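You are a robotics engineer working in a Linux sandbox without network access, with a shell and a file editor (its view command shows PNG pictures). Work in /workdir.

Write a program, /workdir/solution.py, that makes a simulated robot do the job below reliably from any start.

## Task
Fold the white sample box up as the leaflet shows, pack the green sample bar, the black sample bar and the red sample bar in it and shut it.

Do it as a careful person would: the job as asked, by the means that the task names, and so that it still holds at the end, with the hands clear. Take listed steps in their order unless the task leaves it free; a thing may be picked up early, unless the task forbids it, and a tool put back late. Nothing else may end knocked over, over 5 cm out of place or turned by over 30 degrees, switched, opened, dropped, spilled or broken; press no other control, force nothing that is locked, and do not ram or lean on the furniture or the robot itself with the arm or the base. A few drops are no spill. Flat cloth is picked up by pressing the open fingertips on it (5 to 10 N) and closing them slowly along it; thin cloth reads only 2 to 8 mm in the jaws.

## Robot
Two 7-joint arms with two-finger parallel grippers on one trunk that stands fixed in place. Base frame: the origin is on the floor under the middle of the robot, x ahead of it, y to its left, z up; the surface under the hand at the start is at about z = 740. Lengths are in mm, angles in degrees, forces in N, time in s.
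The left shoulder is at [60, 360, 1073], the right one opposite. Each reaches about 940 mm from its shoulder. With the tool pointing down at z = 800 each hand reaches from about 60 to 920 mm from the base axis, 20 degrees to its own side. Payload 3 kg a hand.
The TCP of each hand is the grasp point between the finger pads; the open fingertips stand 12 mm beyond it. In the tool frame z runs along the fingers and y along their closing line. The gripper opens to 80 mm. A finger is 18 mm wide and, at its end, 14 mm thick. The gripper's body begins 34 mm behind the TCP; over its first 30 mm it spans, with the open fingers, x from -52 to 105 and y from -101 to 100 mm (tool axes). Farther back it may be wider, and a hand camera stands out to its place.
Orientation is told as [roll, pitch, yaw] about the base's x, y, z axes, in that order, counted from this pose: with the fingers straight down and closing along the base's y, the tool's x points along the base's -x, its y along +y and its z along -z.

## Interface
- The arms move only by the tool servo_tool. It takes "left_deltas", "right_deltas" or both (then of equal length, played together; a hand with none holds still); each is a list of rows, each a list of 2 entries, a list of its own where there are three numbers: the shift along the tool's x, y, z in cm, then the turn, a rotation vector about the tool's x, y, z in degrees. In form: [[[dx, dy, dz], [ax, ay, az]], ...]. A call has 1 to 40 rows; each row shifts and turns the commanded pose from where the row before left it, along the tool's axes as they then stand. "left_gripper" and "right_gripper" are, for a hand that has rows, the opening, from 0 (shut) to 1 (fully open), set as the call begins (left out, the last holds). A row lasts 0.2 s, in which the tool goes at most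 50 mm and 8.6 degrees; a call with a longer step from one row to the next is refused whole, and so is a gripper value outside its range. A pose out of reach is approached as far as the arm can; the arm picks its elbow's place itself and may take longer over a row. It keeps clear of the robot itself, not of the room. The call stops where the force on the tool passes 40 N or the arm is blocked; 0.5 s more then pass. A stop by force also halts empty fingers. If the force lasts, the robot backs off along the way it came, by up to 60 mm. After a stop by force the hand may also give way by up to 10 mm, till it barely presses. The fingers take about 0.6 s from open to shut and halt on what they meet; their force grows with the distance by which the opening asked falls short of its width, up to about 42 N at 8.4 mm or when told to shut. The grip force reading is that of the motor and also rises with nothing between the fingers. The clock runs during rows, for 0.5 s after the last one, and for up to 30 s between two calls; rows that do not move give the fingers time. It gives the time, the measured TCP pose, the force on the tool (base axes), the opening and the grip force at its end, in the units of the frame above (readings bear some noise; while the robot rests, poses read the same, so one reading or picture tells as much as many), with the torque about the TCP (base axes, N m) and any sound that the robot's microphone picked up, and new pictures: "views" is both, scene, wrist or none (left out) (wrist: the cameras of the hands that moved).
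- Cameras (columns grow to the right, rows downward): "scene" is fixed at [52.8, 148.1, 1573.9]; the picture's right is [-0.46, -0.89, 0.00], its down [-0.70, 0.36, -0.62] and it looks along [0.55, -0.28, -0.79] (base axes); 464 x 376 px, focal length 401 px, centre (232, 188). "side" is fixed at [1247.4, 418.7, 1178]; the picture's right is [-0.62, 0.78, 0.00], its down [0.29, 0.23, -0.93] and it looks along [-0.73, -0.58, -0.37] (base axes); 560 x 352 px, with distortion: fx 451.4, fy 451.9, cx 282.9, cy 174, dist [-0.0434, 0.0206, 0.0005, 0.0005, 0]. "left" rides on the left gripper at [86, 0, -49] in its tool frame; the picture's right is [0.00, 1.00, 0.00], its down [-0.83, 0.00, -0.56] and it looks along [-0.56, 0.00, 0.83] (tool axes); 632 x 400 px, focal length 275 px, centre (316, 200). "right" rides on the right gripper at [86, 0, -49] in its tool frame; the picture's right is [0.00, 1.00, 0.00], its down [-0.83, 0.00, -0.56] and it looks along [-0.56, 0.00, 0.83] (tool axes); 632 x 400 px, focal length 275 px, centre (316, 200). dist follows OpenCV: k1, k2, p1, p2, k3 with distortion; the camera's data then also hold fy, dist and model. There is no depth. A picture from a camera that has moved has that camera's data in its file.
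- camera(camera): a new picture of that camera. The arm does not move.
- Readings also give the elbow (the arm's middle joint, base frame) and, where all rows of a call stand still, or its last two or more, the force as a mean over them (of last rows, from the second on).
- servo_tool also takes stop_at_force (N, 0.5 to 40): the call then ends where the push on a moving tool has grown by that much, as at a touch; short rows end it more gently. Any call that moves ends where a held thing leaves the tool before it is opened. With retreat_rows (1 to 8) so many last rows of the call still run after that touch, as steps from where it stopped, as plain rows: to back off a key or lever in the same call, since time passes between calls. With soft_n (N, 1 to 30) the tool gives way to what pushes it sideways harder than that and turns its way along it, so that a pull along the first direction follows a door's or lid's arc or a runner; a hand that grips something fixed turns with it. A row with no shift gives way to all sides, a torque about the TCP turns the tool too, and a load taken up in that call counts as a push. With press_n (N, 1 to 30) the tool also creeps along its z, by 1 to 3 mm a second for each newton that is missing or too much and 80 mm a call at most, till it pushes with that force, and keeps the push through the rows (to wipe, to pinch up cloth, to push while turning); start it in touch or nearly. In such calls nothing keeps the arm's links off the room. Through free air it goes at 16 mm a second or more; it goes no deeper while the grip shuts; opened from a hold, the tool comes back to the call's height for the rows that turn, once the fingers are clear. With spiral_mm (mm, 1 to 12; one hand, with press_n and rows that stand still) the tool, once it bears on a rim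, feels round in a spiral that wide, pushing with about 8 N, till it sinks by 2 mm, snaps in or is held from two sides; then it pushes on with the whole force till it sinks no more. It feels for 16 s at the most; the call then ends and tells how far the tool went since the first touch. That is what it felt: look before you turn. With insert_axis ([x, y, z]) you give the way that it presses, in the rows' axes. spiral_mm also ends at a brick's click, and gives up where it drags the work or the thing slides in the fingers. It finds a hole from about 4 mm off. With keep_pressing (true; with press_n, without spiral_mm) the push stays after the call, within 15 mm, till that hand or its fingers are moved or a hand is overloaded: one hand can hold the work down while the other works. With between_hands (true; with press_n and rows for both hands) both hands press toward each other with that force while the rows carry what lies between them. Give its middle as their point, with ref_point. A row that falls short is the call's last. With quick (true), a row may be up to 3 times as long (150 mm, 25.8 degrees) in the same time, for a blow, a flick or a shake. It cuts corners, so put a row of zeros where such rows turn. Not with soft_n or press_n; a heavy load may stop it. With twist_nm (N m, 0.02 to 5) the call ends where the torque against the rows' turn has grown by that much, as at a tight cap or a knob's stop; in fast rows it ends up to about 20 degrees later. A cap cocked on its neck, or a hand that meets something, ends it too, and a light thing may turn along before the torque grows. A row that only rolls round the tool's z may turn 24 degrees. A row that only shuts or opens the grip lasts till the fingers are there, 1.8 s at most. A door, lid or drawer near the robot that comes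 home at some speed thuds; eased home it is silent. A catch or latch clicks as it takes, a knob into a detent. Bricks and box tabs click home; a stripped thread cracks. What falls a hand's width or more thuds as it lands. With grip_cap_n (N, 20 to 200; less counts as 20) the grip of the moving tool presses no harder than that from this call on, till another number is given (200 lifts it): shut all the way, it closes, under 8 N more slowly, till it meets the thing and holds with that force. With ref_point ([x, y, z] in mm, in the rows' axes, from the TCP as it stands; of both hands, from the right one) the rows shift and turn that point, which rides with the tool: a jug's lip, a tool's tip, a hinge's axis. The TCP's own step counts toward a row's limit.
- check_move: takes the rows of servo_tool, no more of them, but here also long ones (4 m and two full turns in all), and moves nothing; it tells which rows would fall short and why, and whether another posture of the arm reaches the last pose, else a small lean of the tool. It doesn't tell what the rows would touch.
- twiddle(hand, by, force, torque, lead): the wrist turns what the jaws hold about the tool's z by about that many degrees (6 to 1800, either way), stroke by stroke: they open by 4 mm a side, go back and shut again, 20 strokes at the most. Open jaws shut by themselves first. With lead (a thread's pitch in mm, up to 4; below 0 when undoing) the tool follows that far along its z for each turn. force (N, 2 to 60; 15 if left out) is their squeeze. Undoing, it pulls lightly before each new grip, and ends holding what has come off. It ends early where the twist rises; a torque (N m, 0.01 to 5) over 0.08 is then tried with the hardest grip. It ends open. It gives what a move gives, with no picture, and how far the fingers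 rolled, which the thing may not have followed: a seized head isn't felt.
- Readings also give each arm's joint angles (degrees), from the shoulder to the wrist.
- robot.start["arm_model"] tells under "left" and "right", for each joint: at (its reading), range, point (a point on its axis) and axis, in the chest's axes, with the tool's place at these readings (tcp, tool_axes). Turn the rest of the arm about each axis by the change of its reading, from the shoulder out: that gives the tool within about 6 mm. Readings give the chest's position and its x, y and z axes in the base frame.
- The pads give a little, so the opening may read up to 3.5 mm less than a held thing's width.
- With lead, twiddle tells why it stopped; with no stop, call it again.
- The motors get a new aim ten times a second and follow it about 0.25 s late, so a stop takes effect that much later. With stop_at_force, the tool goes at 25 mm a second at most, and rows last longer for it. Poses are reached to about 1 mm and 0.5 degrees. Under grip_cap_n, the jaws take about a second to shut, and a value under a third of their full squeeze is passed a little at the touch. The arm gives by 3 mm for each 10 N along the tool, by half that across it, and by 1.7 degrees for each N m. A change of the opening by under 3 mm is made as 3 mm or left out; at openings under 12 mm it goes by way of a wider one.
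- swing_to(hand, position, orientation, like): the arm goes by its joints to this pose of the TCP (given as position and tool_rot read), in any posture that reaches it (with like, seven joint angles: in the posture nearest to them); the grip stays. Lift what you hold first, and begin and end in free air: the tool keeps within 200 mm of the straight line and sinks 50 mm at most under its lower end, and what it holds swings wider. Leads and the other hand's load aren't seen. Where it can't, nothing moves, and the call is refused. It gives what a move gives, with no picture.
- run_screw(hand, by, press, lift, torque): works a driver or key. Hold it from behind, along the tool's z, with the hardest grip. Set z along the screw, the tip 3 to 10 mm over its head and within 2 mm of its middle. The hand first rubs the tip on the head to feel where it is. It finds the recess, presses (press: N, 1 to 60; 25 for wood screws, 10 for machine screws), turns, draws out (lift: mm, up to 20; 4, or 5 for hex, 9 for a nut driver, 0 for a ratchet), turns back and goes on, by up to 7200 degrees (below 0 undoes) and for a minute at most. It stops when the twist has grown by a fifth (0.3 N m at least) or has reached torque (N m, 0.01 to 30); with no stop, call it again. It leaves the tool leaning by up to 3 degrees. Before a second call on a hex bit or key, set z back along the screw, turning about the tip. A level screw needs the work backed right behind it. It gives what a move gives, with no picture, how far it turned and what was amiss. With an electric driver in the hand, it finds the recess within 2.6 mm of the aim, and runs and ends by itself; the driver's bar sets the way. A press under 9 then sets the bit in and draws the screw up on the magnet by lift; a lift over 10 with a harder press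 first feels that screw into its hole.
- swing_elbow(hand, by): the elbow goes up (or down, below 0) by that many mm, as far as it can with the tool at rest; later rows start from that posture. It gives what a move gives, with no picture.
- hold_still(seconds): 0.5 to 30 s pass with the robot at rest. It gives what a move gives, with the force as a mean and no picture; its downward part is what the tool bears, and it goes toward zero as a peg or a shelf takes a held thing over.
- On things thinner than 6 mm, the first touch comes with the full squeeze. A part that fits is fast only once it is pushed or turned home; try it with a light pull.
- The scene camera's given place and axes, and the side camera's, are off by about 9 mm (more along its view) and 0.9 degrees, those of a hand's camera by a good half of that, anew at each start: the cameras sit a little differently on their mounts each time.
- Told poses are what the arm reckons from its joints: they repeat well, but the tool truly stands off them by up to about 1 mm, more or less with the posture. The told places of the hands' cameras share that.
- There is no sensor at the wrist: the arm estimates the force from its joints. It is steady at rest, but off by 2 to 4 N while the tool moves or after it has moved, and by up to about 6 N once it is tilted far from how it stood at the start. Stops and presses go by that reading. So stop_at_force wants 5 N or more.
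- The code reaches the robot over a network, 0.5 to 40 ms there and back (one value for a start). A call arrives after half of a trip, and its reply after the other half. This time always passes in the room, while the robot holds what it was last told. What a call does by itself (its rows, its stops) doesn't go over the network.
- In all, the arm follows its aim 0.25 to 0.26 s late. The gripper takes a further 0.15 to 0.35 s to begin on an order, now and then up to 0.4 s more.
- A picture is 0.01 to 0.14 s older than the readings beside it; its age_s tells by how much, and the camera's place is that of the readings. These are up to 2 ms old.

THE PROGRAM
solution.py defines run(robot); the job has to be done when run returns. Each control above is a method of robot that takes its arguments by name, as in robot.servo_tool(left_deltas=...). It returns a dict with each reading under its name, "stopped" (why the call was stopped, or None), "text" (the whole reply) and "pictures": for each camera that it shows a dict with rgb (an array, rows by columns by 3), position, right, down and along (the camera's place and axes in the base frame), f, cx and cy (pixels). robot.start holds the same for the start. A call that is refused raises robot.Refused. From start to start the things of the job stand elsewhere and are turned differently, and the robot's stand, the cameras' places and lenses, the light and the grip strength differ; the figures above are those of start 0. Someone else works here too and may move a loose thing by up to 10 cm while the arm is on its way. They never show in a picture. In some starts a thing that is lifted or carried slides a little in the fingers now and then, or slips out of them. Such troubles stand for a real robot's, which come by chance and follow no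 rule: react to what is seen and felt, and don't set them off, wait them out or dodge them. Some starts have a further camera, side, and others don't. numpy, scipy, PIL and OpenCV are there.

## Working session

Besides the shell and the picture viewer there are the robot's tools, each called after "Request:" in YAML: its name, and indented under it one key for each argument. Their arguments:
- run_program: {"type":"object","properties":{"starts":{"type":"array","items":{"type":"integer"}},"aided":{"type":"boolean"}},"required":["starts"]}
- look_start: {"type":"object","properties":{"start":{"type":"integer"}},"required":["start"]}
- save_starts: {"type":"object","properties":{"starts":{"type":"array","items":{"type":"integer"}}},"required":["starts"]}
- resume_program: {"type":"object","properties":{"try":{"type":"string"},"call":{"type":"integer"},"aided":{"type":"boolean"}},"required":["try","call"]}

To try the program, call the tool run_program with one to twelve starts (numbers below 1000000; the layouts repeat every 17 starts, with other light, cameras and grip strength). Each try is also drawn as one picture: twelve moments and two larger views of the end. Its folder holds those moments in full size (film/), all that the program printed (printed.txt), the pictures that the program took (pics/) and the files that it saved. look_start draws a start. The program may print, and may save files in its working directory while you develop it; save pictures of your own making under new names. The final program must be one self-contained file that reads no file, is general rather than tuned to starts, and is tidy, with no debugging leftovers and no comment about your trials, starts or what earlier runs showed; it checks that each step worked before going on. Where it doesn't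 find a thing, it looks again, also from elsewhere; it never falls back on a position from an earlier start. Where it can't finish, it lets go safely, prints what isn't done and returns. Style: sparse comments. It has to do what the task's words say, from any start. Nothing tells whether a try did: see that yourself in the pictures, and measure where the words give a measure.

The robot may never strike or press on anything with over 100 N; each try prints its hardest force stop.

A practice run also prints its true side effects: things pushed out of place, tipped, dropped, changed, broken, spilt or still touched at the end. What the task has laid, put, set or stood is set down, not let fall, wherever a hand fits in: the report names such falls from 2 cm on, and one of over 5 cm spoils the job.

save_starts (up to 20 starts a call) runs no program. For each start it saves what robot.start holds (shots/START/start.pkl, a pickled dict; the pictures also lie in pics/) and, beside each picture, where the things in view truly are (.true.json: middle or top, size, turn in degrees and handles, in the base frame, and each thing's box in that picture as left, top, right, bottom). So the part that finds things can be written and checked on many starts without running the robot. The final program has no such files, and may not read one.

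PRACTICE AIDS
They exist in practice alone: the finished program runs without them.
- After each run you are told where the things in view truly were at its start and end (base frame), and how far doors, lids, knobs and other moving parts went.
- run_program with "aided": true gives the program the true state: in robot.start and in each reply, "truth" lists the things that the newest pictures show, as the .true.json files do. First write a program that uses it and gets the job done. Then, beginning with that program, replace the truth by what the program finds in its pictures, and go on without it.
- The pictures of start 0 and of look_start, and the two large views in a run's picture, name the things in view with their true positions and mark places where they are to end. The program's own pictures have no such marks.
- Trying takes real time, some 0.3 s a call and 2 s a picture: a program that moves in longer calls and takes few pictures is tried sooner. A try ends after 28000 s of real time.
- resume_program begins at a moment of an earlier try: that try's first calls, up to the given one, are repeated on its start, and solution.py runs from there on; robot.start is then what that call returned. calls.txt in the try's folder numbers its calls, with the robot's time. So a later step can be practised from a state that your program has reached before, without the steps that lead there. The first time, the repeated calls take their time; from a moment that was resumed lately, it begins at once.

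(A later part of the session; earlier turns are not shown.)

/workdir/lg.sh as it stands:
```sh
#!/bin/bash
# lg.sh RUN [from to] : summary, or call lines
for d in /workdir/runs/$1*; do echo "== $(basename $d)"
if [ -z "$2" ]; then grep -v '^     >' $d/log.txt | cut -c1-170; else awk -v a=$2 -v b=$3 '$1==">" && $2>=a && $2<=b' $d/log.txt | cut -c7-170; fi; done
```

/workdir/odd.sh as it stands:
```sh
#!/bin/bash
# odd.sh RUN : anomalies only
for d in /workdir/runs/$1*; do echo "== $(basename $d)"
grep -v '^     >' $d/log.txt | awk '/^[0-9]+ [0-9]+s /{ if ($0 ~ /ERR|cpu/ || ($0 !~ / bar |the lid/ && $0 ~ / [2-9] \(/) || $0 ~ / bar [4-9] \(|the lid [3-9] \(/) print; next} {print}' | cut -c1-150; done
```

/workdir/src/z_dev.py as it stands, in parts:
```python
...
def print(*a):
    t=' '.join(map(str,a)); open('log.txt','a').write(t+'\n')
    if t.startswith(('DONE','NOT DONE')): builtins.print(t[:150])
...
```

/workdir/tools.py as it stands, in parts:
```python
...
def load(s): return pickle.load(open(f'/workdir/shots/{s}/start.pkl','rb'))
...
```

Request:
run_program:
  starts: [23,25,33,35,37,38,39,44]
  aided: true

```text
start 23: the program ran to its end; ended at 924 s after 417 calls; force stops 0; side effects: none; picture: runs/067_start23/film.png
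truly, at the start (base frame, mm): white sample box middle [590.0, -40.0, 741.0], turned 125.0 degrees; green sample bar middle [863.0, 33.0, 749.0], turned -101.0 degrees; white sample box inside top [589.0, -41.0, 743.0], turned 125.0 degrees; black sample bar middle [887.0, -113.0, 749.0], turned 163.0 degrees; red sample bar middle [850.0, -226.0, 749.0], turned -13.0 degrees; sample box leaflet middle [572.0, -399.0, 873.0], turned -174.0 degrees; white sample box right front ear middle [603.0, 114.0, 741.0], turned to -0.0 degrees (shut 90.0, open 0.0); white sample box right side middle [522.0, 56.0, 741.0], turned to 0.0 degrees (shut 90.0, open 0.0); white sample box left lid wing middle [494.0, -241.0, 741.0], turned to 0.0 degrees (shut 90.0, open 0.0); white sample box left back ear middle [579.0, -193.0, 741.0], turned to 0.0 degrees (shut 90.0, open 0.0); white sample box front wall middle [670.0, 17.0, 741.0], turned to -0.0 degrees (shut 90.0, open 0.0); white sample box wall top middle [690.0, 31.0, 741.0], turned to -0.0 degrees (shut 90.0, open 0.0); white sample box inner wall middle [710.0, 46.0, 741.0], turned to 0.0 degrees (shut 90.0, open 0.0); white sample box right back ear middle [442.0, 0.0, 741.0], turned to 0.0 degrees (shut 90.0, open 0.0); white sample box left side middle [658.0, -136.0, 741.0], turned to 0.0 degrees (shut 90.0, open 0.0); white sample box lid middle [434.0, -151.0, 741.0], turned to 0.0 degrees (shut 90.0, open 0.0)
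truly, at the end (base frame, mm): white sample box middle [552.0, 56.0, 741.0], turned 90.0 degrees; green sample bar middle [548.0, 116.0, 752.0], turned -90.0 degrees; white sample box inside top [550.0, 56.0, 743.0], turned 90.0 degrees; black sample bar middle [549.0, -5.0, 752.0], turned -90.0 degrees; red sample bar middle [548.0, 56.0, 752.0], turned 90.0 degrees; white sample box left lid wing middle [549.0, -37.0, 765.0], turned to 87.4 degrees (shut 90.0, open 0.0); white sample box wall top middle [625.0, 56.0, 785.0], turned to 89.2 degrees (shut 90.0, open 0.0); white sample box right lid wing middle [549.0, 149.0, 765.0], turned to 87.4 degrees (shut 90.0, open 0.0); white sample box left side middle [552.0, -41.0, 763.0], turned to 89.4 degrees (shut 90.0, open 0.0); white sample box left front ear middle [625.0, -13.0, 763.0], turned to 89.5 degrees (shut 90.0, open 0.0); white sample box right side middle [551.0, 153.0, 763.0], turned to 89.4 degrees (shut 90.0, open 0.0); white sample box right front ear middle [625.0, 126.0, 763.0], turned to 89.5 degrees (shut 90.0, open 0.0); white sample box lid middle [547.0, 56.0, 782.0], turned to 91.9 degrees (shut 90.0, open 0.0); white sample box inner wall middle [621.0, 56.0, 764.0], turned to 89.9 degrees (shut 90.0, open 0.0); white sample box left back ear middle [480.0, -17.0, 763.0], turned to 92.1 degrees (shut 90.0, open 0.0); white sample box front wall middle [628.0, 56.0, 763.0], turned to 89.3 degrees (shut 90.0, open 0.0)
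truly, parts that move: white sample box right front ear turns from 90 (shut) to 0 (open) degrees: -0 at the start, -0 to 139.9 on the way, 89.5 at the end; white sample box right side turns from 90 (shut) to 0 (open) degrees: 0 at the start, -0.1 to 134 on the way, 89.4 at the end; white sample box left lid wing turns from 90 (shut) to 0 (open) degrees: 0 at the start, 0 to 87.7 on the way, 87.4 at the end; white sample box left back ear turns from 90 (shut) to 0 (open) degrees: 0 at the start, 0 to 158.4 on the way, 92.1 at the end; white sample box front wall turns from 90 (shut) to 0 (open) degrees: -0 at the start, -1.3 to 91.7 on the way, 89.3 at the end; white sample box wall top turns from 90 (shut) to 0 (open) degrees: -0 at the start, -0 to 97.5 on the way, 89.2 at the end; white sample box inner wall turns from 90 (shut) to 0 (open) degrees: 0 at the start, 0 to 108.5 on the way, 89.9 at the end; white sample box right back ear turns from 90 (shut) to 0 (open) degrees: 0 at the start, 0 to 156.6 on the way, 91.5 at the end
DONE 924

start 25: the program ran to its end; ended at 913 s after 410 calls; force stops 0; side effects: none; picture: runs/067_start25/film.png
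truly, at the start (base frame, mm): white sample box middle [569.0, -17.0, 741.0], turned 99.0 degrees; green sample bar middle [831.0, 70.0, 749.0], turned 25.0 degrees; white sample box inside top [567.0, -18.0, 743.0], turned 99.0 degrees; black sample bar middle [819.0, -59.0, 749.0], turned -30.0 degrees; red sample bar middle [818.0, -174.0, 749.0], turned 96.0 degrees; sample box leaflet middle [565.0, -350.0, 873.0], turned -169.0 degrees; white sample box right side middle [551.0, 99.0, 741.0], turned to 0.0 degrees (shut 90.0, open 0.0); white sample box right front ear middle [651.0, 114.0, 741.0], turned to -0.0 degrees (shut 90.0, open 0.0); white sample box left lid wing middle [393.0, -153.0, 741.0], turned to 0.0 degrees (shut 90.0, open 0.0); white sample box right back ear middle [455.0, 85.0, 741.0], turned to 0.0 degrees (shut 90.0, open 0.0); white sample box left back ear middle [490.0, -149.0, 741.0], turned to 0.0 degrees (shut 90.0, open 0.0); white sample box front wall middle [666.0, -3.0, 741.0], turned to -0.0 degrees (shut 90.0, open 0.0); white sample box back wall middle [472.0, -32.0, 741.0], turned to -0.0 degrees (shut 90.0, open 0.0); white sample box wall top middle [691.0, 1.0, 741.0], turned to -0.0 degrees (shut 90.0, open 0.0); white sample box left side middle [587.0, -134.0, 741.0], turned to 0.0 degrees (shut 90.0, open 0.0); white sample box lid middle [380.0, -46.0, 741.0], turned to 0.0 degrees (shut 90.0, open 0.0)
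truly, at the end (base frame, mm): white sample box middle [548.0, 55.0, 741.0], turned 91.0 degrees; green sample bar middle [544.0, 116.0, 752.0], turned -88.0 degrees; white sample box inside top [547.0, 55.0, 743.0], turned 91.0 degrees; black sample bar middle [550.0, -5.0, 752.0], turned 92.0 degrees; red sample bar middle [544.0, 55.0, 752.0], turned 92.0 degrees; white sample box wall top middle [622.0, 56.0, 785.0], turned to 89.0 degrees (shut 90.0, open 0.0); white sample box right lid wing middle [544.0, 147.0, 765.0], turned to 87.4 degrees (shut 90.0, open 0.0); white sample box left lid wing middle [547.0, -38.0, 765.0], turned to 87.4 degrees (shut 90.0, open 0.0); white sample box right side middle [547.0, 151.0, 763.0], turned to 89.4 degrees (shut 90.0, open 0.0); white sample box left side middle [550.0, -42.0, 763.0], turned to 89.4 degrees (shut 90.0, open 0.0); white sample box right front ear middle [621.0, 125.0, 763.0], turned to 89.5 degrees (shut 90.0, open 0.0); white sample box left front ear middle [623.0, -14.0, 763.0], turned to 89.5 degrees (shut 90.0, open 0.0); white sample box lid middle [544.0, 55.0, 781.0], turned to 92.3 degrees (shut 90.0, open 0.0); white sample box inner wall middle [618.0, 56.0, 764.0], turned to 90.0 degrees (shut 90.0, open 0.0); white sample box front wall middle [625.0, 56.0, 763.0], turned to 89.3 degrees (shut 90.0, open 0.0); white sample box left back ear middle [476.0, -19.0, 763.0], turned to 89.8 degrees (shut 90.0, open 0.0)
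truly, parts that move: white sample box right side turns from 90 (shut) to 0 (open) degrees: 0 at the start, 0 to 132.9 on the way, 89.4 at the end; white sample box right front ear turns from 90 (shut) to 0 (open) degrees: -0 at the start, -0 to 141.9 on the way, 89.5 at the end; white sample box left lid wing turns from 90 (shut) to 0 (open) degrees: 0 at the start, 0 to 89.9 on the way, 87.4 at the end; white sample box right back ear turns from 90 (shut) to 0 (open) degrees: 0 at the start, 0 to 156.2 on the way, 90.7 at the end; white sample box left back ear turns from 90 (shut) to 0 (open) degrees: 0 at the start, -3.6 to 152.4 on the way, 89.8 at the end; white sample box front wall turns from 90 (shut) to 0 (open) degrees: -0 at the start, -1 to 90.6 on the way, 89.3 at the end; white sample box back wall turns from 90 (shut) to 0 (open) degrees: -0 at the start, -1.6 to 90.6 on the way, 90.4 at the end; white sample box wall top turns from 90 (shut) to 0 (open) degrees: -0 at the start, -0 to 97.8 on the way, 89 at the end
DONE 913

start 33: the program ran to its end; ended at 857 s after 419 calls; force stops 0; side effects: none; picture: runs/067_start33/film.png
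truly, at the start (base frame, mm): white sample box middle [564.0, -153.0, 741.0], turned 74.0 degrees; green sample bar middle [813.0, 100.0, 749.0], turned -174.0 degrees; white sample box inside top [562.0, -153.0, 743.0], turned 74.0 degrees; black sample bar middle [791.0, -93.0, 749.0], turned -171.0 degrees; red sample bar middle [770.0, -251.0, 749.0], turned -24.0 degrees; sample box leaflet middle [617.0, -417.0, 873.0], turned 179.0 degrees; white sample box left side middle [532.0, -267.0, 741.0], turned to 0.0 degrees (shut 90.0, open 0.0); white sample box left back ear middle [438.0, -240.0, 741.0], turned to 0.0 degrees (shut 90.0, open 0.0); white sample box left front ear middle [628.0, -294.0, 741.0], turned to -0.0 degrees (shut 90.0, open 0.0); white sample box back wall middle [469.0, -127.0, 741.0], turned to -0.0 degrees (shut 90.0, open 0.0); white sample box left lid wing middle [348.0, -205.0, 741.0], turned to 0.0 degrees (shut 90.0, open 0.0); white sample box front wall middle [658.0, -180.0, 741.0], turned to -0.0 degrees (shut 90.0, open 0.0); white sample box wall top middle [682.0, -187.0, 741.0], turned to -0.0 degrees (shut 90.0, open 0.0); white sample box right side middle [596.0, -40.0, 741.0], turned to 0.0 degrees (shut 90.0, open 0.0); white sample box lid middle [380.0, -101.0, 741.0], turned to 0.0 degrees (shut 90.0, open 0.0); white sample box inner wall middle [706.0, -193.0, 741.0], turned to 0.0 degrees (shut 90.0, open 0.0)
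truly, at the end (base frame, mm): white sample box middle [597.0, 70.0, 742.0], turned 93.0 degrees; green sample bar middle [813.0, 100.0, 749.0], turned -174.0 degrees; white sample box inside top [595.0, 70.0, 743.0], turned 93.0 degrees; black sample bar middle [791.0, -93.0, 749.0], turned -171.0 degrees; red sample bar middle [770.0, -251.0, 749.0], turned -24.0 degrees; white sample box wall top middle [671.0, 74.0, 785.0], turned to 79.0 degrees (shut 90.0, open 0.0); white sample box right side middle [592.0, 167.0, 763.0], turned to 88.5 degrees (shut 90.0, open 0.0); white sample box right front ear middle [667.0, 144.0, 764.0], turned to 89.5 degrees (shut 90.0, open 0.0); white sample box left side middle [602.0, -27.0, 763.0], turned to 88.6 degrees (shut 90.0, open 0.0); white sample box left front ear middle [674.0, 4.0, 764.0], turned to 89.5 degrees (shut 90.0, open 0.0); white sample box right back ear middle [521.0, 139.0, 764.0], turned to 91.6 degrees (shut 90.0, open 0.0); white sample box inner wall middle [667.0, 74.0, 765.0], turned to 99.8 degrees (shut 90.0, open 0.0); white sample box left back ear middle [527.0, -6.0, 763.0], turned to 88.9 degrees (shut 90.0, open 0.0); white sample box front wall middle [674.0, 74.0, 763.0], turned to 89.4 degrees (shut 90.0, open 0.0); white sample box back wall middle [499.0, 65.0, 742.0], turned to -0.0 degrees (shut 90.0, open 0.0); white sample box left lid wing middle [409.0, -48.0, 742.0], turned to 0.1 degrees (shut 90.0, open 0.0)
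truly, parts that move: white sample box left side turns from 90 (shut) to 0 (open) degrees: 0 at the start, 0 to 133.3 on the way, 88.6 at the end; white sample box left back ear turns from 90 (shut) to 0 (open) degrees: 0 at the start, 0 to 152.3 on the way, 88.9 at the end; white sample box left front ear turns from 90 (shut) to 0 (open) degrees: -0 at the start, -0 to 139 on the way, 89.5 at the end; white sample box back wall turns from 90 (shut) to 0 (open) degrees: -0 at the start, -0.2 to 0.2 on the way, -0 at the end; white sample box left lid wing turns from 90 (shut) to 0 (open) degrees: 0 at the start, 0 to 0.1 on the way, 0.1 at the end; white sample box front wall turns from 90 (shut) to 0 (open) degrees: -0 at the start, -0.8 to 90.8 on the way, 89.4 at the end; white sample box wall top turns from 90 (shut) to 0 (open) degrees: -0 at the start, -0 to 95 on the way, 79 at the end; white sample box right side turns from 90 (shut) to 0 (open) degrees: 0 at the start, -0.7 to 132.5 on the way, 88.5 at the end
NOT DONE folding up the flap it did not work after several tries

start 35: the program ran to its end; ended at 921 s after 417 calls; force stops 0; side effects: none; picture: runs/067_start35/film.png
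truly, at the start (base frame, mm): white sample box middle [611.0, -184.0, 741.0], turned 89.0 degrees; green sample bar middle [806.0, -3.0, 749.0], turned 75.0 degrees; white sample box inside top [609.0, -184.0, 743.0], turned 89.0 degrees; black sample bar middle [852.0, -123.0, 749.0], turned -3.0 degrees; red sample bar middle [846.0, -343.0, 749.0], turned 179.0 degrees; sample box leaflet middle [564.0, -428.0, 873.0], turned 173.0 degrees; white sample box left back ear middle [511.0, -300.0, 741.0], turned to 0.0 degrees (shut 90.0, open 0.0); white sample box right front ear middle [714.0, -68.0, 741.0], turned to -0.0 degrees (shut 90.0, open 0.0); white sample box right side middle [613.0, -66.0, 741.0], turned to 0.0 degrees (shut 90.0, open 0.0); white sample box left side middle [609.0, -302.0, 741.0], turned to 0.0 degrees (shut 90.0, open 0.0); white sample box left lid wing middle [415.0, -288.0, 741.0], turned to 0.0 degrees (shut 90.0, open 0.0); white sample box right back ear middle [516.0, -64.0, 741.0], turned to 0.0 degrees (shut 90.0, open 0.0); white sample box left front ear middle [709.0, -304.0, 741.0], turned to -0.0 degrees (shut 90.0, open 0.0); white marble triangle middle [917.0, -24.0, 749.0], turned -5.0 degrees; white sample box back wall middle [513.0, -182.0, 741.0], turned to -0.0 degrees (shut 90.0, open 0.0); white sample box lid middle [420.0, -180.0, 741.0], turned to 0.0 degrees (shut 90.0, open 0.0)
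truly, at the end (base frame, mm): white sample box middle [550.0, -43.0, 741.0], turned 91.0 degrees; green sample bar middle [546.0, 19.0, 752.0], turned 90.0 degrees; white sample box inside top [548.0, -43.0, 743.0], turned 91.0 degrees; black sample bar middle [548.0, -102.0, 752.0], turned 91.0 degrees; red sample bar middle [545.0, -44.0, 752.0], turned -89.0 degrees; white sample box left lid wing middle [548.0, -135.0, 765.0], turned to 87.4 degrees (shut 90.0, open 0.0); white sample box wall top middle [623.0, -42.0, 785.0], turned to 89.2 degrees (shut 90.0, open 0.0); white sample box right lid wing middle [546.0, 50.0, 765.0], turned to 87.4 degrees (shut 90.0, open 0.0); white sample box left side middle [551.0, -139.0, 763.0], turned to 89.4 degrees (shut 90.0, open 0.0); white sample box right side middle [549.0, 54.0, 763.0], turned to 89.4 degrees (shut 90.0, open 0.0); white sample box right front ear middle [623.0, 28.0, 763.0], turned to 89.5 degrees (shut 90.0, open 0.0); white sample box left front ear middle [624.0, -111.0, 763.0], turned to 89.5 degrees (shut 90.0, open 0.0); white sample box lid middle [545.0, -43.0, 781.0], turned to 92.2 degrees (shut 90.0, open 0.0); white sample box inner wall middle [620.0, -42.0, 764.0], turned to 89.8 degrees (shut 90.0, open 0.0); white sample box front wall middle [627.0, -42.0, 763.0], turned to 89.3 degrees (shut 90.0, open 0.0); white sample box left back ear middle [478.0, -116.0, 763.0], turned to 91.1 degrees (shut 90.0, open 0.0)
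truly, parts that move: white sample box left back ear turns from 90 (shut) to 0 (open) degrees: 0 at the start, -0.4 to 156.5 on the way, 91.1 at the end; white sample box right front ear turns from 90 (shut) to 0 (open) degrees: -0 at the start, -0.1 to 138.9 on the way, 89.5 at the end; white sample box right side turns from 90 (shut) to 0 (open) degrees: 0 at the start, -0.5 to 134.2 on the way, 89.4 at the end; white sample box left side turns from 90 (shut) to 0 (open) degrees: 0 at the start, 0 to 134.4 on the way, 89.4 at the end; white sample box left lid wing turns from 90 (shut) to 0 (open) degrees: 0 at the start, 0 to 91.9 on the way, 87.4 at the end; white sample box right back ear turns from 90 (shut) to 0 (open) degrees: 0 at the start, -0.1 to 153.6 on the way, 89.8 at the end; white sample box left front ear turns from 90 (shut) to 0 (open) degrees: -0 at the start, -0.4 to 138.4 on the way, 89.5 at the end; white sample box back wall turns from 90 (shut) to 0 (open) degrees: -0 at the start, -0.5 to 90.6 on the way, 90.3 at the end
DONE 921

start 37: the program ran to its end; ended at 898 s after 409 calls; force stops 1, the hardest at 40 N; side effects: none; picture: runs/067_start37/film.png
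truly, at the start (base frame, mm): white sample box middle [585.0, -228.0, 741.0], turned 55.0 degrees; green sample bar middle [790.0, -54.0, 749.0], turned -70.0 degrees; white sample box inside top [583.0, -227.0, 743.0], turned 55.0 degrees; black sample bar middle [812.0, -158.0, 749.0], turned 30.0 degrees; red sample bar middle [776.0, -380.0, 749.0], turned 96.0 degrees; white sample box left back ear middle [437.0, -269.0, 741.0], turned to 0.0 degrees (shut 90.0, open 0.0); white sample box left side middle [517.0, -325.0, 741.0], turned to 0.0 degrees (shut 90.0, open 0.0); sample box leaflet middle [499.0, -542.0, 873.0], turned 178.0 degrees; white sample box right lid wing middle [487.0, -28.0, 741.0], turned to 0.0 degrees (shut 90.0, open 0.0); white sample box left lid wing middle [363.0, -206.0, 741.0], turned to 0.0 degrees (shut 90.0, open 0.0); white sample box left front ear middle [599.0, -382.0, 741.0], turned to -0.0 degrees (shut 90.0, open 0.0); white sample box back wall middle [504.0, -172.0, 741.0], turned to -0.0 degrees (shut 90.0, open 0.0); white sample box right back ear middle [572.0, -76.0, 741.0], turned to 0.0 degrees (shut 90.0, open 0.0); white sample box lid flap middle [355.0, -68.0, 741.0], turned to 0.0 degrees (shut 90.0, open 0.0); white sample box lid middle [428.0, -119.0, 741.0], turned to 0.0 degrees (shut 90.0, open 0.0); white sample box front wall middle [665.0, -284.0, 741.0], turned to -0.0 degrees (shut 90.0, open 0.0)
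truly, at the end (base frame, mm): white sample box middle [548.0, -95.0, 741.0], turned 91.0 degrees; green sample bar middle [545.0, -33.0, 752.0], turned -90.0 degrees; white sample box inside top [546.0, -95.0, 743.0], turned 91.0 degrees; black sample bar middle [544.0, -156.0, 752.0], turned 90.0 degrees; red sample bar middle [545.0, -96.0, 752.0], turned 90.0 degrees; white sample box wall top middle [621.0, -94.0, 785.0], turned to 87.7 degrees (shut 90.0, open 0.0); white sample box left lid wing middle [546.0, -187.0, 765.0], turned to 87.4 degrees (shut 90.0, open 0.0); white sample box right lid wing middle [544.0, -2.0, 765.0], turned to 87.4 degrees (shut 90.0, open 0.0); white sample box left side middle [549.0, -191.0, 763.0], turned to 89.4 degrees (shut 90.0, open 0.0); white sample box right side middle [547.0, 2.0, 763.0], turned to 89.4 degrees (shut 90.0, open 0.0); white sample box lid middle [543.0, -95.0, 781.0], turned to 92.3 degrees (shut 90.0, open 0.0); white sample box inner wall middle [617.0, -94.0, 764.0], turned to 91.3 degrees (shut 90.0, open 0.0); white sample box front wall middle [625.0, -94.0, 763.0], turned to 89.3 degrees (shut 90.0, open 0.0); white sample box lid flap middle [610.0, -94.0, 761.0], turned to 100.2 degrees (shut 90.0, open 0.0); white sample box back wall middle [471.0, -95.0, 763.0], turned to 90.4 degrees (shut 90.0, open 0.0); sample box leaflet middle [499.0, -542.0, 873.0], turned 178.0 degrees
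truly, parts that move: white sample box left back ear turns from 90 (shut) to 0 (open) degrees: 0 at the start, 0 to 155.9 on the way, 90.5 at the end; white sample box left side turns from 90 (shut) to 0 (open) degrees: 0 at the start, 0 to 132.5 on the way, 89.4 at the end; white sample box right lid wing turns from 90 (shut) to 0 (open) degrees: 0 at the start, -2.4 to 92.6 on the way, 87.4 at the end; white sample box left lid wing turns from 90 (shut) to 0 (open) degrees: 0 at the start, 0 to 87.4 on the way, 87.4 at the end; white sample box left front ear turns from 90 (shut) to 0 (open) degrees: -0 at the start, -0 to 139.9 on the way, 89.5 at the end; white sample box back wall turns from 90 (shut) to 0 (open) degrees: -0 at the start, -1.2 to 90.7 on the way, 90.4 at the end; white sample box right back ear turns from 90 (shut) to 0 (open) degrees: 0 at the start, 0 to 153.8 on the way, 90.4 at the end; white sample box lid flap turns from 90 (shut) to 0 (open) degrees: 0 at the start, 0 to 170.3 on the way, 100.2 at the end
DONE 898

start 38: the program ran to its end; ended at 973 s after 448 calls; force stops 1, the hardest at 40 N; side effects: none; picture: runs/067_start38/film.png
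truly, at the start (base frame, mm): white sample box middle [609.0, -185.0, 741.0], turned 126.0 degrees; green sample bar middle [834.0, -71.0, 749.0], turned -156.0 degrees; white sample box inside top [608.0, -186.0, 743.0], turned 126.0 degrees; black sample bar middle [893.0, -207.0, 749.0], turned 179.0 degrees; red sample bar middle [830.0, -381.0, 749.0], turned 98.0 degrees; sample box leaflet middle [622.0, -567.0, 873.0], turned -176.0 degrees; white sample box left lid wing middle [515.0, -386.0, 741.0], turned to 0.0 degrees (shut 90.0, open 0.0); white sample box left back ear middle [599.0, -338.0, 741.0], turned to 0.0 degrees (shut 90.0, open 0.0); white sample box lid middle [454.0, -296.0, 741.0], turned to 0.0 degrees (shut 90.0, open 0.0); white sample box back wall middle [529.0, -242.0, 741.0], turned to -0.0 degrees (shut 90.0, open 0.0); white sample box left side middle [678.0, -281.0, 741.0], turned to 0.0 degrees (shut 90.0, open 0.0); white sample box lid flap middle [382.0, -348.0, 741.0], turned to 0.0 degrees (shut 90.0, open 0.0); white sample box right front ear middle [622.0, -31.0, 741.0], turned to -0.0 degrees (shut 90.0, open 0.0); white sample box right side middle [540.0, -89.0, 741.0], turned to 0.0 degrees (shut 90.0, open 0.0); white sample box right lid wing middle [388.0, -210.0, 741.0], turned to 0.0 degrees (shut 90.0, open 0.0); white sample box inner wall middle [729.0, -99.0, 741.0], turned to 0.0 degrees (shut 90.0, open 0.0)
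truly, at the end (base frame, mm): white sample box middle [551.0, -94.0, 741.0], turned 90.0 degrees; white sample box inside top [549.0, -94.0, 743.0], turned 90.0 degrees; red sample bar middle [547.0, -93.0, 752.0], turned 90.0 degrees; white sample box left lid wing middle [548.0, -187.0, 765.0], turned to 87.4 degrees (shut 90.0, open 0.0); white sample box wall top middle [624.0, -94.0, 785.0], turned to 88.8 degrees (shut 90.0, open 0.0); white sample box right lid wing middle [548.0, -2.0, 765.0], turned to 87.4 degrees (shut 90.0, open 0.0); white sample box left side middle [551.0, -191.0, 763.0], turned to 89.4 degrees (shut 90.0, open 0.0); white sample box left front ear middle [624.0, -164.0, 763.0], turned to 89.5 degrees (shut 90.0, open 0.0); white sample box right side middle [551.0, 2.0, 763.0], turned to 89.4 degrees (shut 90.0, open 0.0); white sample box lid middle [546.0, -94.0, 782.0], turned to 91.9 degrees (shut 90.0, open 0.0); white sample box inner wall middle [620.0, -94.0, 764.0], turned to 90.2 degrees (shut 90.0, open 0.0); white sample box front wall middle [628.0, -94.0, 763.0], turned to 89.3 degrees (shut 90.0, open 0.0); white sample box lid flap middle [613.0, -94.0, 762.0], turned to 100.4 degrees (shut 90.0, open 0.0); white sample box left back ear middle [478.0, -167.0, 763.0], turned to 90.6 degrees (shut 90.0, open 0.0); white sample box right back ear middle [478.0, -22.0, 763.0], turned to 91.5 degrees (shut 90.0, open 0.0); white sample box back wall middle [474.0, -94.0, 763.0], turned to 90.4 degrees (shut 90.0, open 0.0)
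truly, parts that move: white sample box left lid wing turns from 90 (shut) to 0 (open) degrees: 0 at the start, 0 to 93.3 on the way, 87.4 at the end; white sample box left back ear turns from 90 (shut) to 0 (open) degrees: 0 at the start, -3.7 to 154.2 on the way, 90.6 at the end; white sample box lid turns from 90 (shut) to 0 (open) degrees: 0 at the start, -0.2 to 91.9 on the way, 91.9 at the end; white sample box back wall turns from 90 (shut) to 0 (open) degrees: -0 at the start, -1.9 to 90.6 on the way, 90.4 at the end; white sample box left side turns from 90 (shut) to 0 (open) degrees: 0 at the start, 0 to 136.2 on the way, 89.4 at the end; white sample box lid flap turns from 90 (shut) to 0 (open) degrees: 0 at the start, 0 to 170.5 on the way, 100.4 at the end; white sample box right front ear turns from 90 (shut) to 0 (open) degrees: -0 at the start, -0 to 141.5 on the way, 89.5 at the end; white sample box right side turns from 90 (shut) to 0 (open) degrees: 0 at the start, -1 to 132.3 on the way, 89.4 at the end
DONE 973

start 39: the program ran to its end; ended at 924 s after 429 calls; force stops 2, the hardest at 40 N; side effects: none; picture: runs/067_start39/film.png
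truly, at the start (base frame, mm): white sample box middle [585.0, -51.0, 741.0], turned 110.0 degrees; green sample bar middle [780.0, 52.0, 749.0], turned -121.0 degrees; white sample box inside top [584.0, -51.0, 743.0], turned 110.0 degrees; black sample bar middle [825.0, -107.0, 749.0], turned -32.0 degrees; red sample bar middle [835.0, -339.0, 749.0], turned 161.0 degrees; sample box leaflet middle [540.0, -414.0, 873.0], turned 173.0 degrees; white sample box left back ear middle [534.0, -195.0, 741.0], turned to 0.0 degrees (shut 90.0, open 0.0); white sample box left lid wing middle [440.0, -219.0, 741.0], turned to 0.0 degrees (shut 90.0, open 0.0); white sample box right front ear middle [639.0, 94.0, 741.0], turned to -0.0 degrees (shut 90.0, open 0.0); white sample box left side middle [626.0, -162.0, 741.0], turned to 0.0 degrees (shut 90.0, open 0.0); white sample box right side middle [545.0, 60.0, 741.0], turned to 0.0 degrees (shut 90.0, open 0.0); white sample box back wall middle [493.0, -85.0, 741.0], turned to -0.0 degrees (shut 90.0, open 0.0); white sample box lid middle [406.0, -116.0, 741.0], turned to 0.0 degrees (shut 90.0, open 0.0); white sample box inner wall middle [724.0, 0.0, 741.0], turned to 0.0 degrees (shut 90.0, open 0.0); white sample box wall top middle [701.0, -9.0, 741.0], turned to -0.0 degrees (shut 90.0, open 0.0); white sample box front wall middle [678.0, -17.0, 741.0], turned to -0.0 degrees (shut 90.0, open 0.0)
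truly, at the end (base frame, mm): white sample box middle [553.0, 8.0, 741.0], turned 91.0 degrees; green sample bar middle [551.0, 75.0, 752.0], turned -89.0 degrees; white sample box inside top [552.0, 8.0, 743.0], turned 91.0 degrees; black sample bar middle [552.0, -53.0, 752.0], turned 91.0 degrees; red sample bar middle [549.0, 8.0, 752.0], turned -89.0 degrees; white sample box left lid wing middle [552.0, -85.0, 765.0], turned to 87.4 degrees (shut 90.0, open 0.0); white sample box wall top middle [627.0, 9.0, 785.0], turned to 87.2 degrees (shut 90.0, open 0.0); white sample box left side middle [555.0, -89.0, 763.0], turned to 89.4 degrees (shut 90.0, open 0.0); white sample box right lid wing middle [549.0, 100.0, 765.0], turned to 87.4 degrees (shut 90.0, open 0.0); white sample box right side middle [552.0, 104.0, 763.0], turned to 89.5 degrees (shut 90.0, open 0.0); white sample box lid middle [549.0, 8.0, 781.0], turned to 92.2 degrees (shut 90.0, open 0.0); white sample box inner wall middle [623.0, 9.0, 764.0], turned to 91.8 degrees (shut 90.0, open 0.0); white sample box left back ear middle [481.0, -66.0, 763.0], turned to 90.1 degrees (shut 90.0, open 0.0); white sample box front wall middle [630.0, 9.0, 763.0], turned to 89.3 degrees (shut 90.0, open 0.0); white sample box lid flap middle [616.0, 9.0, 761.0], turned to 99.5 degrees (shut 90.0, open 0.0); white sample box right back ear middle [480.0, 79.0, 763.0], turned to 91.3 degrees (shut 90.0, open 0.0)
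truly, parts that move: white sample box left back ear turns from 90 (shut) to 0 (open) degrees: 0 at the start, 0 to 154.2 on the way, 90.1 at the end; white sample box left lid wing turns from 90 (shut) to 0 (open) degrees: 0 at the start, 0 to 92.3 on the way, 87.4 at the end; white sample box right front ear turns from 90 (shut) to 0 (open) degrees: -0 at the start, -0 to 141.2 on the way, 89.5 at the end; white sample box left side turns from 90 (shut) to 0 (open) degrees: 0 at the start, 0 to 133.5 on the way, 89.4 at the end; white sample box right side turns from 90 (shut) to 0 (open) degrees: 0 at the start, -1.1 to 131.1 on the way, 89.5 at the end; white sample box back wall turns from 90 (shut) to 0 (open) degrees: -0 at the start, -1.7 to 90.7 on the way, 90.4 at the end; white sample box lid turns from 90 (shut) to 0 (open) degrees: 0 at the start, -0.3 to 92.2 on the way, 92.2 at the end; white sample box inner wall turns from 90 (shut) to 0 (open) degrees: 0 at the start, 0 to 108.5 on the way, 91.8 at the end
DONE 924

start 44: the program ran to its end; ended at 976 s after 449 calls; force stops 0; side effects: none; picture: runs/067_start44/film.png
truly, at the start (base frame, mm): white sample box middle [576.0, -69.0, 741.0], turned 107.0 degrees; green sample bar middle [777.0, 25.0, 749.0], turned -160.0 degrees; white sample box inside top [575.0, -70.0, 743.0], turned 107.0 degrees; black sample bar middle [774.0, -197.0, 749.0], turned 165.0 degrees; red sample bar middle [851.0, -73.0, 749.0], turned -3.0 degrees; sample box leaflet middle [578.0, -411.0, 873.0], turned -164.0 degrees; white sample box left lid wing middle [422.0, -229.0, 741.0], turned to 0.0 degrees (shut 90.0, open 0.0); white sample box left back ear middle [517.0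, -211.0, 741.0], turned to 0.0 degrees (shut 90.0, open 0.0); white sample box lid middle [393.0, -125.0, 741.0], turned to 0.0 degrees (shut 90.0, open 0.0); white sample box back wall middle [482.0, -98.0, 741.0], turned to -0.0 degrees (shut 90.0, open 0.0); white sample box left side middle [611.0, -183.0, 741.0], turned to 0.0 degrees (shut 90.0, open 0.0); white sample box lid flap middle [309.0, -150.0, 741.0], turned to 0.0 degrees (shut 90.0, open 0.0); white sample box right side middle [542.0, 44.0, 741.0], turned to 0.0 degrees (shut 90.0, open 0.0); white sample box right front ear middle [638.0, 72.0, 741.0], turned to -0.0 degrees (shut 90.0, open 0.0); white sample box right lid wing middle [359.0, -22.0, 741.0], turned to 0.0 degrees (shut 90.0, open 0.0); white sample box left front ear middle [707.0, -153.0, 741.0], turned to -0.0 degrees (shut 90.0, open 0.0)
truly, at the end (base frame, mm): white sample box middle [554.0, 10.0, 741.0], turned 89.0 degrees; green sample bar middle [554.0, 70.0, 752.0], turned 89.0 degrees; white sample box inside top [552.0, 10.0, 743.0], turned 89.0 degrees; black sample bar middle [548.0, -54.0, 752.0], turned -92.0 degrees; red sample bar middle [553.0, 11.0, 752.0], turned 89.0 degrees; white sample box wall top middle [628.0, 9.0, 785.0], turned to 80.3 degrees (shut 90.0, open 0.0); white sample box left lid wing middle [550.0, -82.0, 765.0], turned to 87.4 degrees (shut 90.0, open 0.0); white sample box left front ear middle [627.0, -60.0, 763.0], turned to 89.5 degrees (shut 90.0, open 0.0); white sample box left side middle [553.0, -86.0, 763.0], turned to 89.5 degrees (shut 90.0, open 0.0); white sample box right lid wing middle [552.0, 103.0, 765.0], turned to 87.4 degrees (shut 90.0, open 0.0); white sample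 box right side middle [555.0, 107.0, 763.0], turned to 89.4 degrees (shut 90.0, open 0.0); white sample box right front ear middle [628.0, 79.0, 763.0], turned to 89.5 degrees (shut 90.0, open 0.0); white sample box lid middle [549.0, 10.0, 781.0], turned to 92.8 degrees (shut 90.0, open 0.0); white sample box inner wall middle [624.0, 9.0, 765.0], turned to 98.6 degrees (shut 90.0, open 0.0); white sample box front wall middle [631.0, 9.0, 763.0], turned to 89.4 degrees (shut 90.0, open 0.0); white sample box lid flap middle [617.0, 9.0, 761.0], turned to 99.9 degrees (shut 90.0, open 0.0)
truly, parts that move: white sample box left lid wing turns from 90 (shut) to 0 (open) degrees: 0 at the start, 0 to 90.8 on the way, 87.4 at the end; white sample box left back ear turns from 90 (shut) to 0 (open) degrees: 0 at the start, -0.2 to 158.8 on the way, 91.9 at the end; white sample box lid turns from 90 (shut) to 0 (open) degrees: 0 at the start, 0 to 92.8 on the way, 92.8 at the end; white sample box back wall turns from 90 (shut) to 0 (open) degrees: -0 at the start, -0.8 to 90.7 on the way, 90.1 at the end; white sample box left side turns from 90 (shut) to 0 (open) degrees: 0 at the start, 0 to 134.2 on the way, 89.5 at the end; white sample box lid flap turns from 90 (shut) to 0 (open) degrees: 0 at the start, 0 to 169.9 on the way, 99.9 at the end; white sample box right side turns from 90 (shut) to 0 (open) degrees: 0 at the start, -0.7 to 134.4 on the way, 89.4 at the end; white sample box right front ear turns from 90 (shut) to 0 (open) degrees: -0 at the start, -0.5 to 137.8 on the way, 89.5 at the end
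DONE 976
```

```bash
cd /workdir; ./odd.sh 067 | grep -v "held thing left" | grep -v "the lid [12] " | grep -v "changed by as much" | cut -c1-135
```

```text
== 067_start23
DONE 924
== 067_start25
DONE 913
== 067_start33
275 619s up the flap 2 (587,70,5)   
284 639s up the flap 2 (579,57,-0)   
folding up the flap: the edge was missed
312 682s up the flap 3 (594,65,2)   
321 698s up the flap 3 (577,58,-0)   
folding up the flap: the edge was missed
347 740s up the flap 4 (594,71,2)   
356 756s up the flap 4 (579,57,0)   
folding up the flap: the edge was missed
382 797s up the flap 5 (595,67,2)   
391 813s up the flap 5 (578,56,0)   
folding up the flap: the edge was missed
419 857s up the flap 6 (597,70,3)   
NOT DONE folding up the flap it did not work after several tries
== 067_start35
   ! 403 stopped in row 2 (right hand): the force on the tool changed by as muc
DONE 921
== 067_start37
77 164s up a side 1 (505,-102,-2) s-=77 ERR s+-10 
packing the green bar: no bar under the finger
   ! 333 stopped in row 1 (right hand): the force on the tool passed its limit 
      left [ 513.  156. 1081.] [ 25.  -9.  -1. 128.   0.  61. -66.] [ 1. -1.  0.] [ 0.  1. -0.]
      right [540. -54. 760.] [  15.   37.   16.  120.  -22.   26. -132.] [ 1. -1. -2.] [-0.  1.  1.]
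DONE 898
== 067_start38
   ! 132 stopped in row 29 (left hand): the force on the tool passed its limit 
      left [299. -75. 756.] [ 47.  30.  11. 139.  -9.   6. -24.] [ 0. -0. -1.] [ 1. -2.  1.]
      right [ 540. -170.  781.] [  -6.   29.   23.  133.  -22.   20. -110.] [-2. -0.  3.] [ 1. -2.  1.]
turning in an ear: stopped in row 29 (left hand): the force on the tool passed its limit at 40 N (the readings are from after the stop)
DONE 973
== 067_start39
55 102s up a side 1 (504,4,0) s+=76 ERR s+-10 
   ! 343 stopped in row 10 (right hand): the force on the tool passed its limit
      left [ 517.  258. 1082.] [ 23. -14. -10. 132.  -3.  62. -75.] [-1. -2.  1.] [2. 0. 2.]
      right [ 822. -106.  772.] [  16.   64.    3.   67.   -4.   34. -178.] [1. 4. 1.] [-6.  1. -2.]
   ! 357 stopped in row 1 (right hand): the force on the tool passed its limit 
      left [ 517.  258. 1082.] [ 22. -14.  -9. 132.  -2.  62. -75.] [-1. -1.  0.] [2. 1. 4.]
      right [544. -34. 760.] [  21.   38.   12.  117.  -16.   27. -136.] [-2.  3.  1.] [-4.  2. -1.]
DONE 924
== 067_start44
289 649s up a wing 1 (578,10,-0) w-=46 ERR  box[ 2. -1. -1.] 
298 667s the back wall 0 (544,10,0)  ERR  box[ 2. -1. -1.] 
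   bar error 353 black [105.  97.   0. -76.] [794.0, -168.0, 749.0] 0
   bar error 356 black None [794.0, -168.0, 749.0] 0
   bar error 358 black None [794.0, -168.0, 749.0] 0
packing the black bar: the bar is no longer there
387 849s the black bar 4 (546,11,-0)   
DONE 976
```

```bash
cd /workdir && ./lg.sh 067_start33 | grep -E "ear|flap" | sed -n 6,12p; ./lg.sh 067_start33 212 275 | cut -c1-110; cat edges.json; python - <<'E'
import pickle
L=pickle.load(open('/workdir/runs/067_start33/looks.pkl','rb'))
print(L[-1]['state']['near_edge'],L[-1]['state']['left_edge'])
E
```

```text
205 461s a back ear 1 (578,57,1) be+=92  
219 490s a back ear 1 (579,57,1) be-=89  
247 552s up the flap 1 (584,64,3) lf=9  
275 619s up the flap 2 (587,70,5)   
284 639s up the flap 2 (579,57,-0)   
folding up the flap: the edge was missed
312 682s up the flap 3 (594,65,2)   
== 067_start33
 212 tuck_ear L[74. 55. 17.] F[ 2. -1. 0.] g10 R[-58. -68. 24.] F[-1. 1. 1.] g0
 213 tuck_ear L[74. 55. 17.] F[ 2. -1. 0.] g10 R[-58. -68. 24.] F[-1. 1. 2.] g0
 214 tuck_ear L[74. 55. 17.] F[ 2. 1. -1.] g10 R[-97. -50. 100.] F[0. 1. 2.] g0
 215 unpinch L[73. 55. 17.] F[ 2. 1. -1.] g34 R[-97. -49. 100.] F[0. 1. 3.] g0
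 216 unpinch L[ 73. 55. 109.] F[ 1. 1. -0.] g34 R[-97. -50. 100.] F[1. 1. 3.] g0
 217 view L[-48. 135. 279.] F[ 3. -0. 0.] g34 R[ -52. -134. 280.] F[1. 2. 0.] g0
 220 hold_down L[-171. 67. 105.] F[ 2. 1. -2.] g0 R[-319. -16. 95.] F[0. 1. 0.] g0
 221 hold_down L[-171. 43. 14.] F[ 2. -1. -0.] g0 R[-319. -16. 95.] F[1. 0. 1.] g0
 222 hold_down L[-172. 43. 8.] F[1. 1. 4.] g0 R[-319. -16. 95.] F[1. 0. 1.] g0
 223 hold_down L[-172. 43. 7.] F[-3. 1. 12.] g0 R[-319. -16. 95.] F[1. 0. 1.] g0
 224 hold_down L[-172. 43. 6.] F[-5. 2. 20.] g0 R[-319. -16. 95.] F[1. 0. 1.] g0
 225 lift_edge L[-172. 43. 6.] F[-5. 2. 21.] g0 R[-319. -16. 46.] F[0. 0. 0.] g0
 226 lift_edge L[-172. 43. 6.] F[-5. 2. 21.] g0 R[-320. -16. 6.] F[-2. 3. 2.] g0
 227 lift_edge L[-172. 43. 6.] F[-5. 2. 21.] g0 R[-320. -16. 0.] F[-2. 1. 4.] g0
 228 lift_edge L[-172. 43. 6.] F[-5. 2. 21.] g0 R[-320. -16. 2.] F[-0. 1. 2.] g0
 229 lift_edge L[-172. 43. 6.] F[-5. 2. 21.] g0 R[-312. -17. 2.] F[2. 3. 2.] g0
 230 lift_edge L[-172. 43. 6.] F[-5. 2. 21.] g0 R[-311. -16. 2.] F[-1. 4. 2.] g0
 231 lift_edge L[-171. 43. 6.] F[-3. 1. 19.] g0 R[-310. -17. 2.] F[-5. 3. 3.] g0
 232 lift_edge L[-169. 43. 6.] F[ 1. 2. 18.] g0 R[-308. -17. 2.] F[-8. 1. 6.] g0
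 233 lift_edge L[-169. 43. 6.] F[ 3. 2. 16.] g0 R[-307. -17. 2.] F[-10. -2. 6.] g0
 234 lift_edge L[-168. 43. 7.] F[ 5. 3. 17.] g0 R[-306. -17. 2.] F[-11. -2. 7.] g0
 235 lift_edge L[-168. 43. 7.] F[ 6. 3. 18.] g0 R[-306. -17. 2.] F[-11. -2. 7.] g0
 236 lift_edge L[-167. 44. 6.] F[ 7. 3. 18.] g0 R[-305. -17. 2.] F[-12. -2. 7.] g0
 237 fold_flap L[-167. 44. 6.] F[ 7. 2. 16.] g0 R[-262. -17. 19.] F[-0. 0. 2.] g0
 238 fold_flap L[-167. 44. 6.] F[ 6. 2. 16.] g0 R[-239. -17. 5.] F[0. 2. 2.] g0
 239 fold_flap L[-167. 44. 6.] F[ 6. 2. 16.] g0 R[-239. -17. 6.] F[0. 2. 2.] g0
 240 fold_flap L[-167. 44. 6.] F[ 6. 3. 16.] g0 R[-272. -16. 97.] F[0. 1. 3.] g0
 241 view L[-47. 136. 279.] F[ 0. -1. 0.] g0 R[ -53. -135. 280.] F[ 2. 3. -1.] g0
 242 straighten L[-47. 136. 279.] F[ 0. -0. 1.] g0 R[ -52. -134. 280.] F[2. 1. 2.] g0
 245 view L[ 52. 134. 380.] F[3. 0. 0.] g0 R[ 47. -136. 380.] F[ 1. 3. -1.] g0
 248 hold_down L[-168. 67. 104.] F[ 2. 0. -1.] g0 R[-317. -13. 99.] F[1. 2. 0.] g0
 249 hold_down L[-169. 41. 13.] F[3. 1. 0.] g0 R[-317. -13. 99.] F[2. 1. 0.] g0
 250 hold_down L[-168. 41. 8.] F[-0. 0. 7.] g0 R[-317. -13. 99.] F[2. 1. 0.] g0
 251 hold_down L[-168. 41. 7.] F[-2. 2. 14.] g0 R[-317. -13. 99.] F[2. 1. 0.] g0
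 252 hold_down L[-168. 41. 6.] F[-4. 3. 22.] g0 R[-317. -13. 99.] F[2. 1. 0.] g0
 253 lift_edge L[-168. 41. 6.] F[-4. 2. 22.] g0 R[-318. -13. 49.] F[0. 1. 2.] g0
 254 lift_edge L[-168. 41. 6.] F[-4. 3. 23.] g0 R[-317. -13. 9.] F[1. 1. 1.] g0
 255 lift_edge L[-168. 41. 6.] F[-4. 3. 23.] g0 R[-317. -13. 4.] F[1. 2. 2.] g0
 256 lift_edge L[-168. 41. 6.] F[-4. 3. 22.] g0 R[-317. -13. 5.] F[1. 3. 1.] g0
 257 lift_edge L[-168. 41. 6.] F[-4. 3. 22.] g0 R[-310. -13. 5.] F[-2. 1. 0.] g0
 258 lift_edge L[-168. 41. 6.] F[-2. 3. 22.] g0 R[-309. -13. 4.] F[-4. 1. 2.] g0
 259 lift_edge L[-166. 41. 6.] F[ 2. 2. 21.] g0 R[-307. -14. 4.] F[-8. 0. 3.] g0
 260 lift_edge L[-165. 41. 6.] F[ 6. 1. 21.] g0 R[-305. -14. 4.] F[-10. -0. 2.] g0
 261 lift_edge L[-165. 41. 6.] F[ 8. 2. 21.] g0 R[-304. -15. 4.] F[-9. -3. 3.] g0
 262 lift_edge L[-164. 41. 6.] F[ 7. 2. 20.] g0 R[-303. -15. 4.] F[-11. -3. 3.] g0
 263 lift_edge L[-164. 42. 6.] F[ 8. 3. 20.] g0 R[-302. -15. 4.] F[-13. -2. 4.] g0
 264 fold_flap L[-163. 42. 6.] F[ 8. 3. 20.] g0 R[-259. -13. 18.] F[-1. 2. 4.] g0
 265 fold_flap L[-163. 42. 6.] F[ 8. 3. 20.] g0 R[-237. -13. 5.] F[-0. 2. 1.] g0
 266 fold_flap L[-164. 42. 6.] F[ 8. 3. 20.] g0 R[-237. -13. 5.] F[-0. 2. 1.] g0
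 267 fold_flap L[-164. 42. 6.] F[ 8. 4. 20.] g0 R[-269. -13. 97.] F[ 1. -0. 3.] g0
 268 view L[-41. 137. 280.] F[1. 0. 0.] g0 R[ -57. -132. 281.] F[2. 0. 2.] g0
 269 straighten L[-41. 137. 280.] F[-0. -0. 0.] g0 R[ -57. -132. 280.] F[1. 1. 1.] g0
 272 view L[ 57. 131. 380.] F[ 1. -0. -1.] g0 R[ 42. -138. 379.] F[ 2. 1. -0.] g0
 273 straighten L[ 57. 131. 380.] F[ 1. -0. 0.] g0 R[ 42. -138. 380.] F[-0. 2. -1.] g0
{"0": [104.0, 228.0], "1": [44.0, 204.0], "2": [36.0, 216.0], "3": [12.0, 240.0], "4": [24.0, 288.0], "5": [100.0, 232.0], "6": [148.0, 272.0], "7": [140.0, 272.0], "8": [144.0, 240.0], "9": [104.0, 240.0], "10": [128.0, 212.0], "11": [140.0, 288.0], "12": [40.0, 208.0], "13": [160.0, 264.0], "14": [44.0, 212.0], "15": [100.0, 252.0], "16": [156.0, 260.0]}244 150
```

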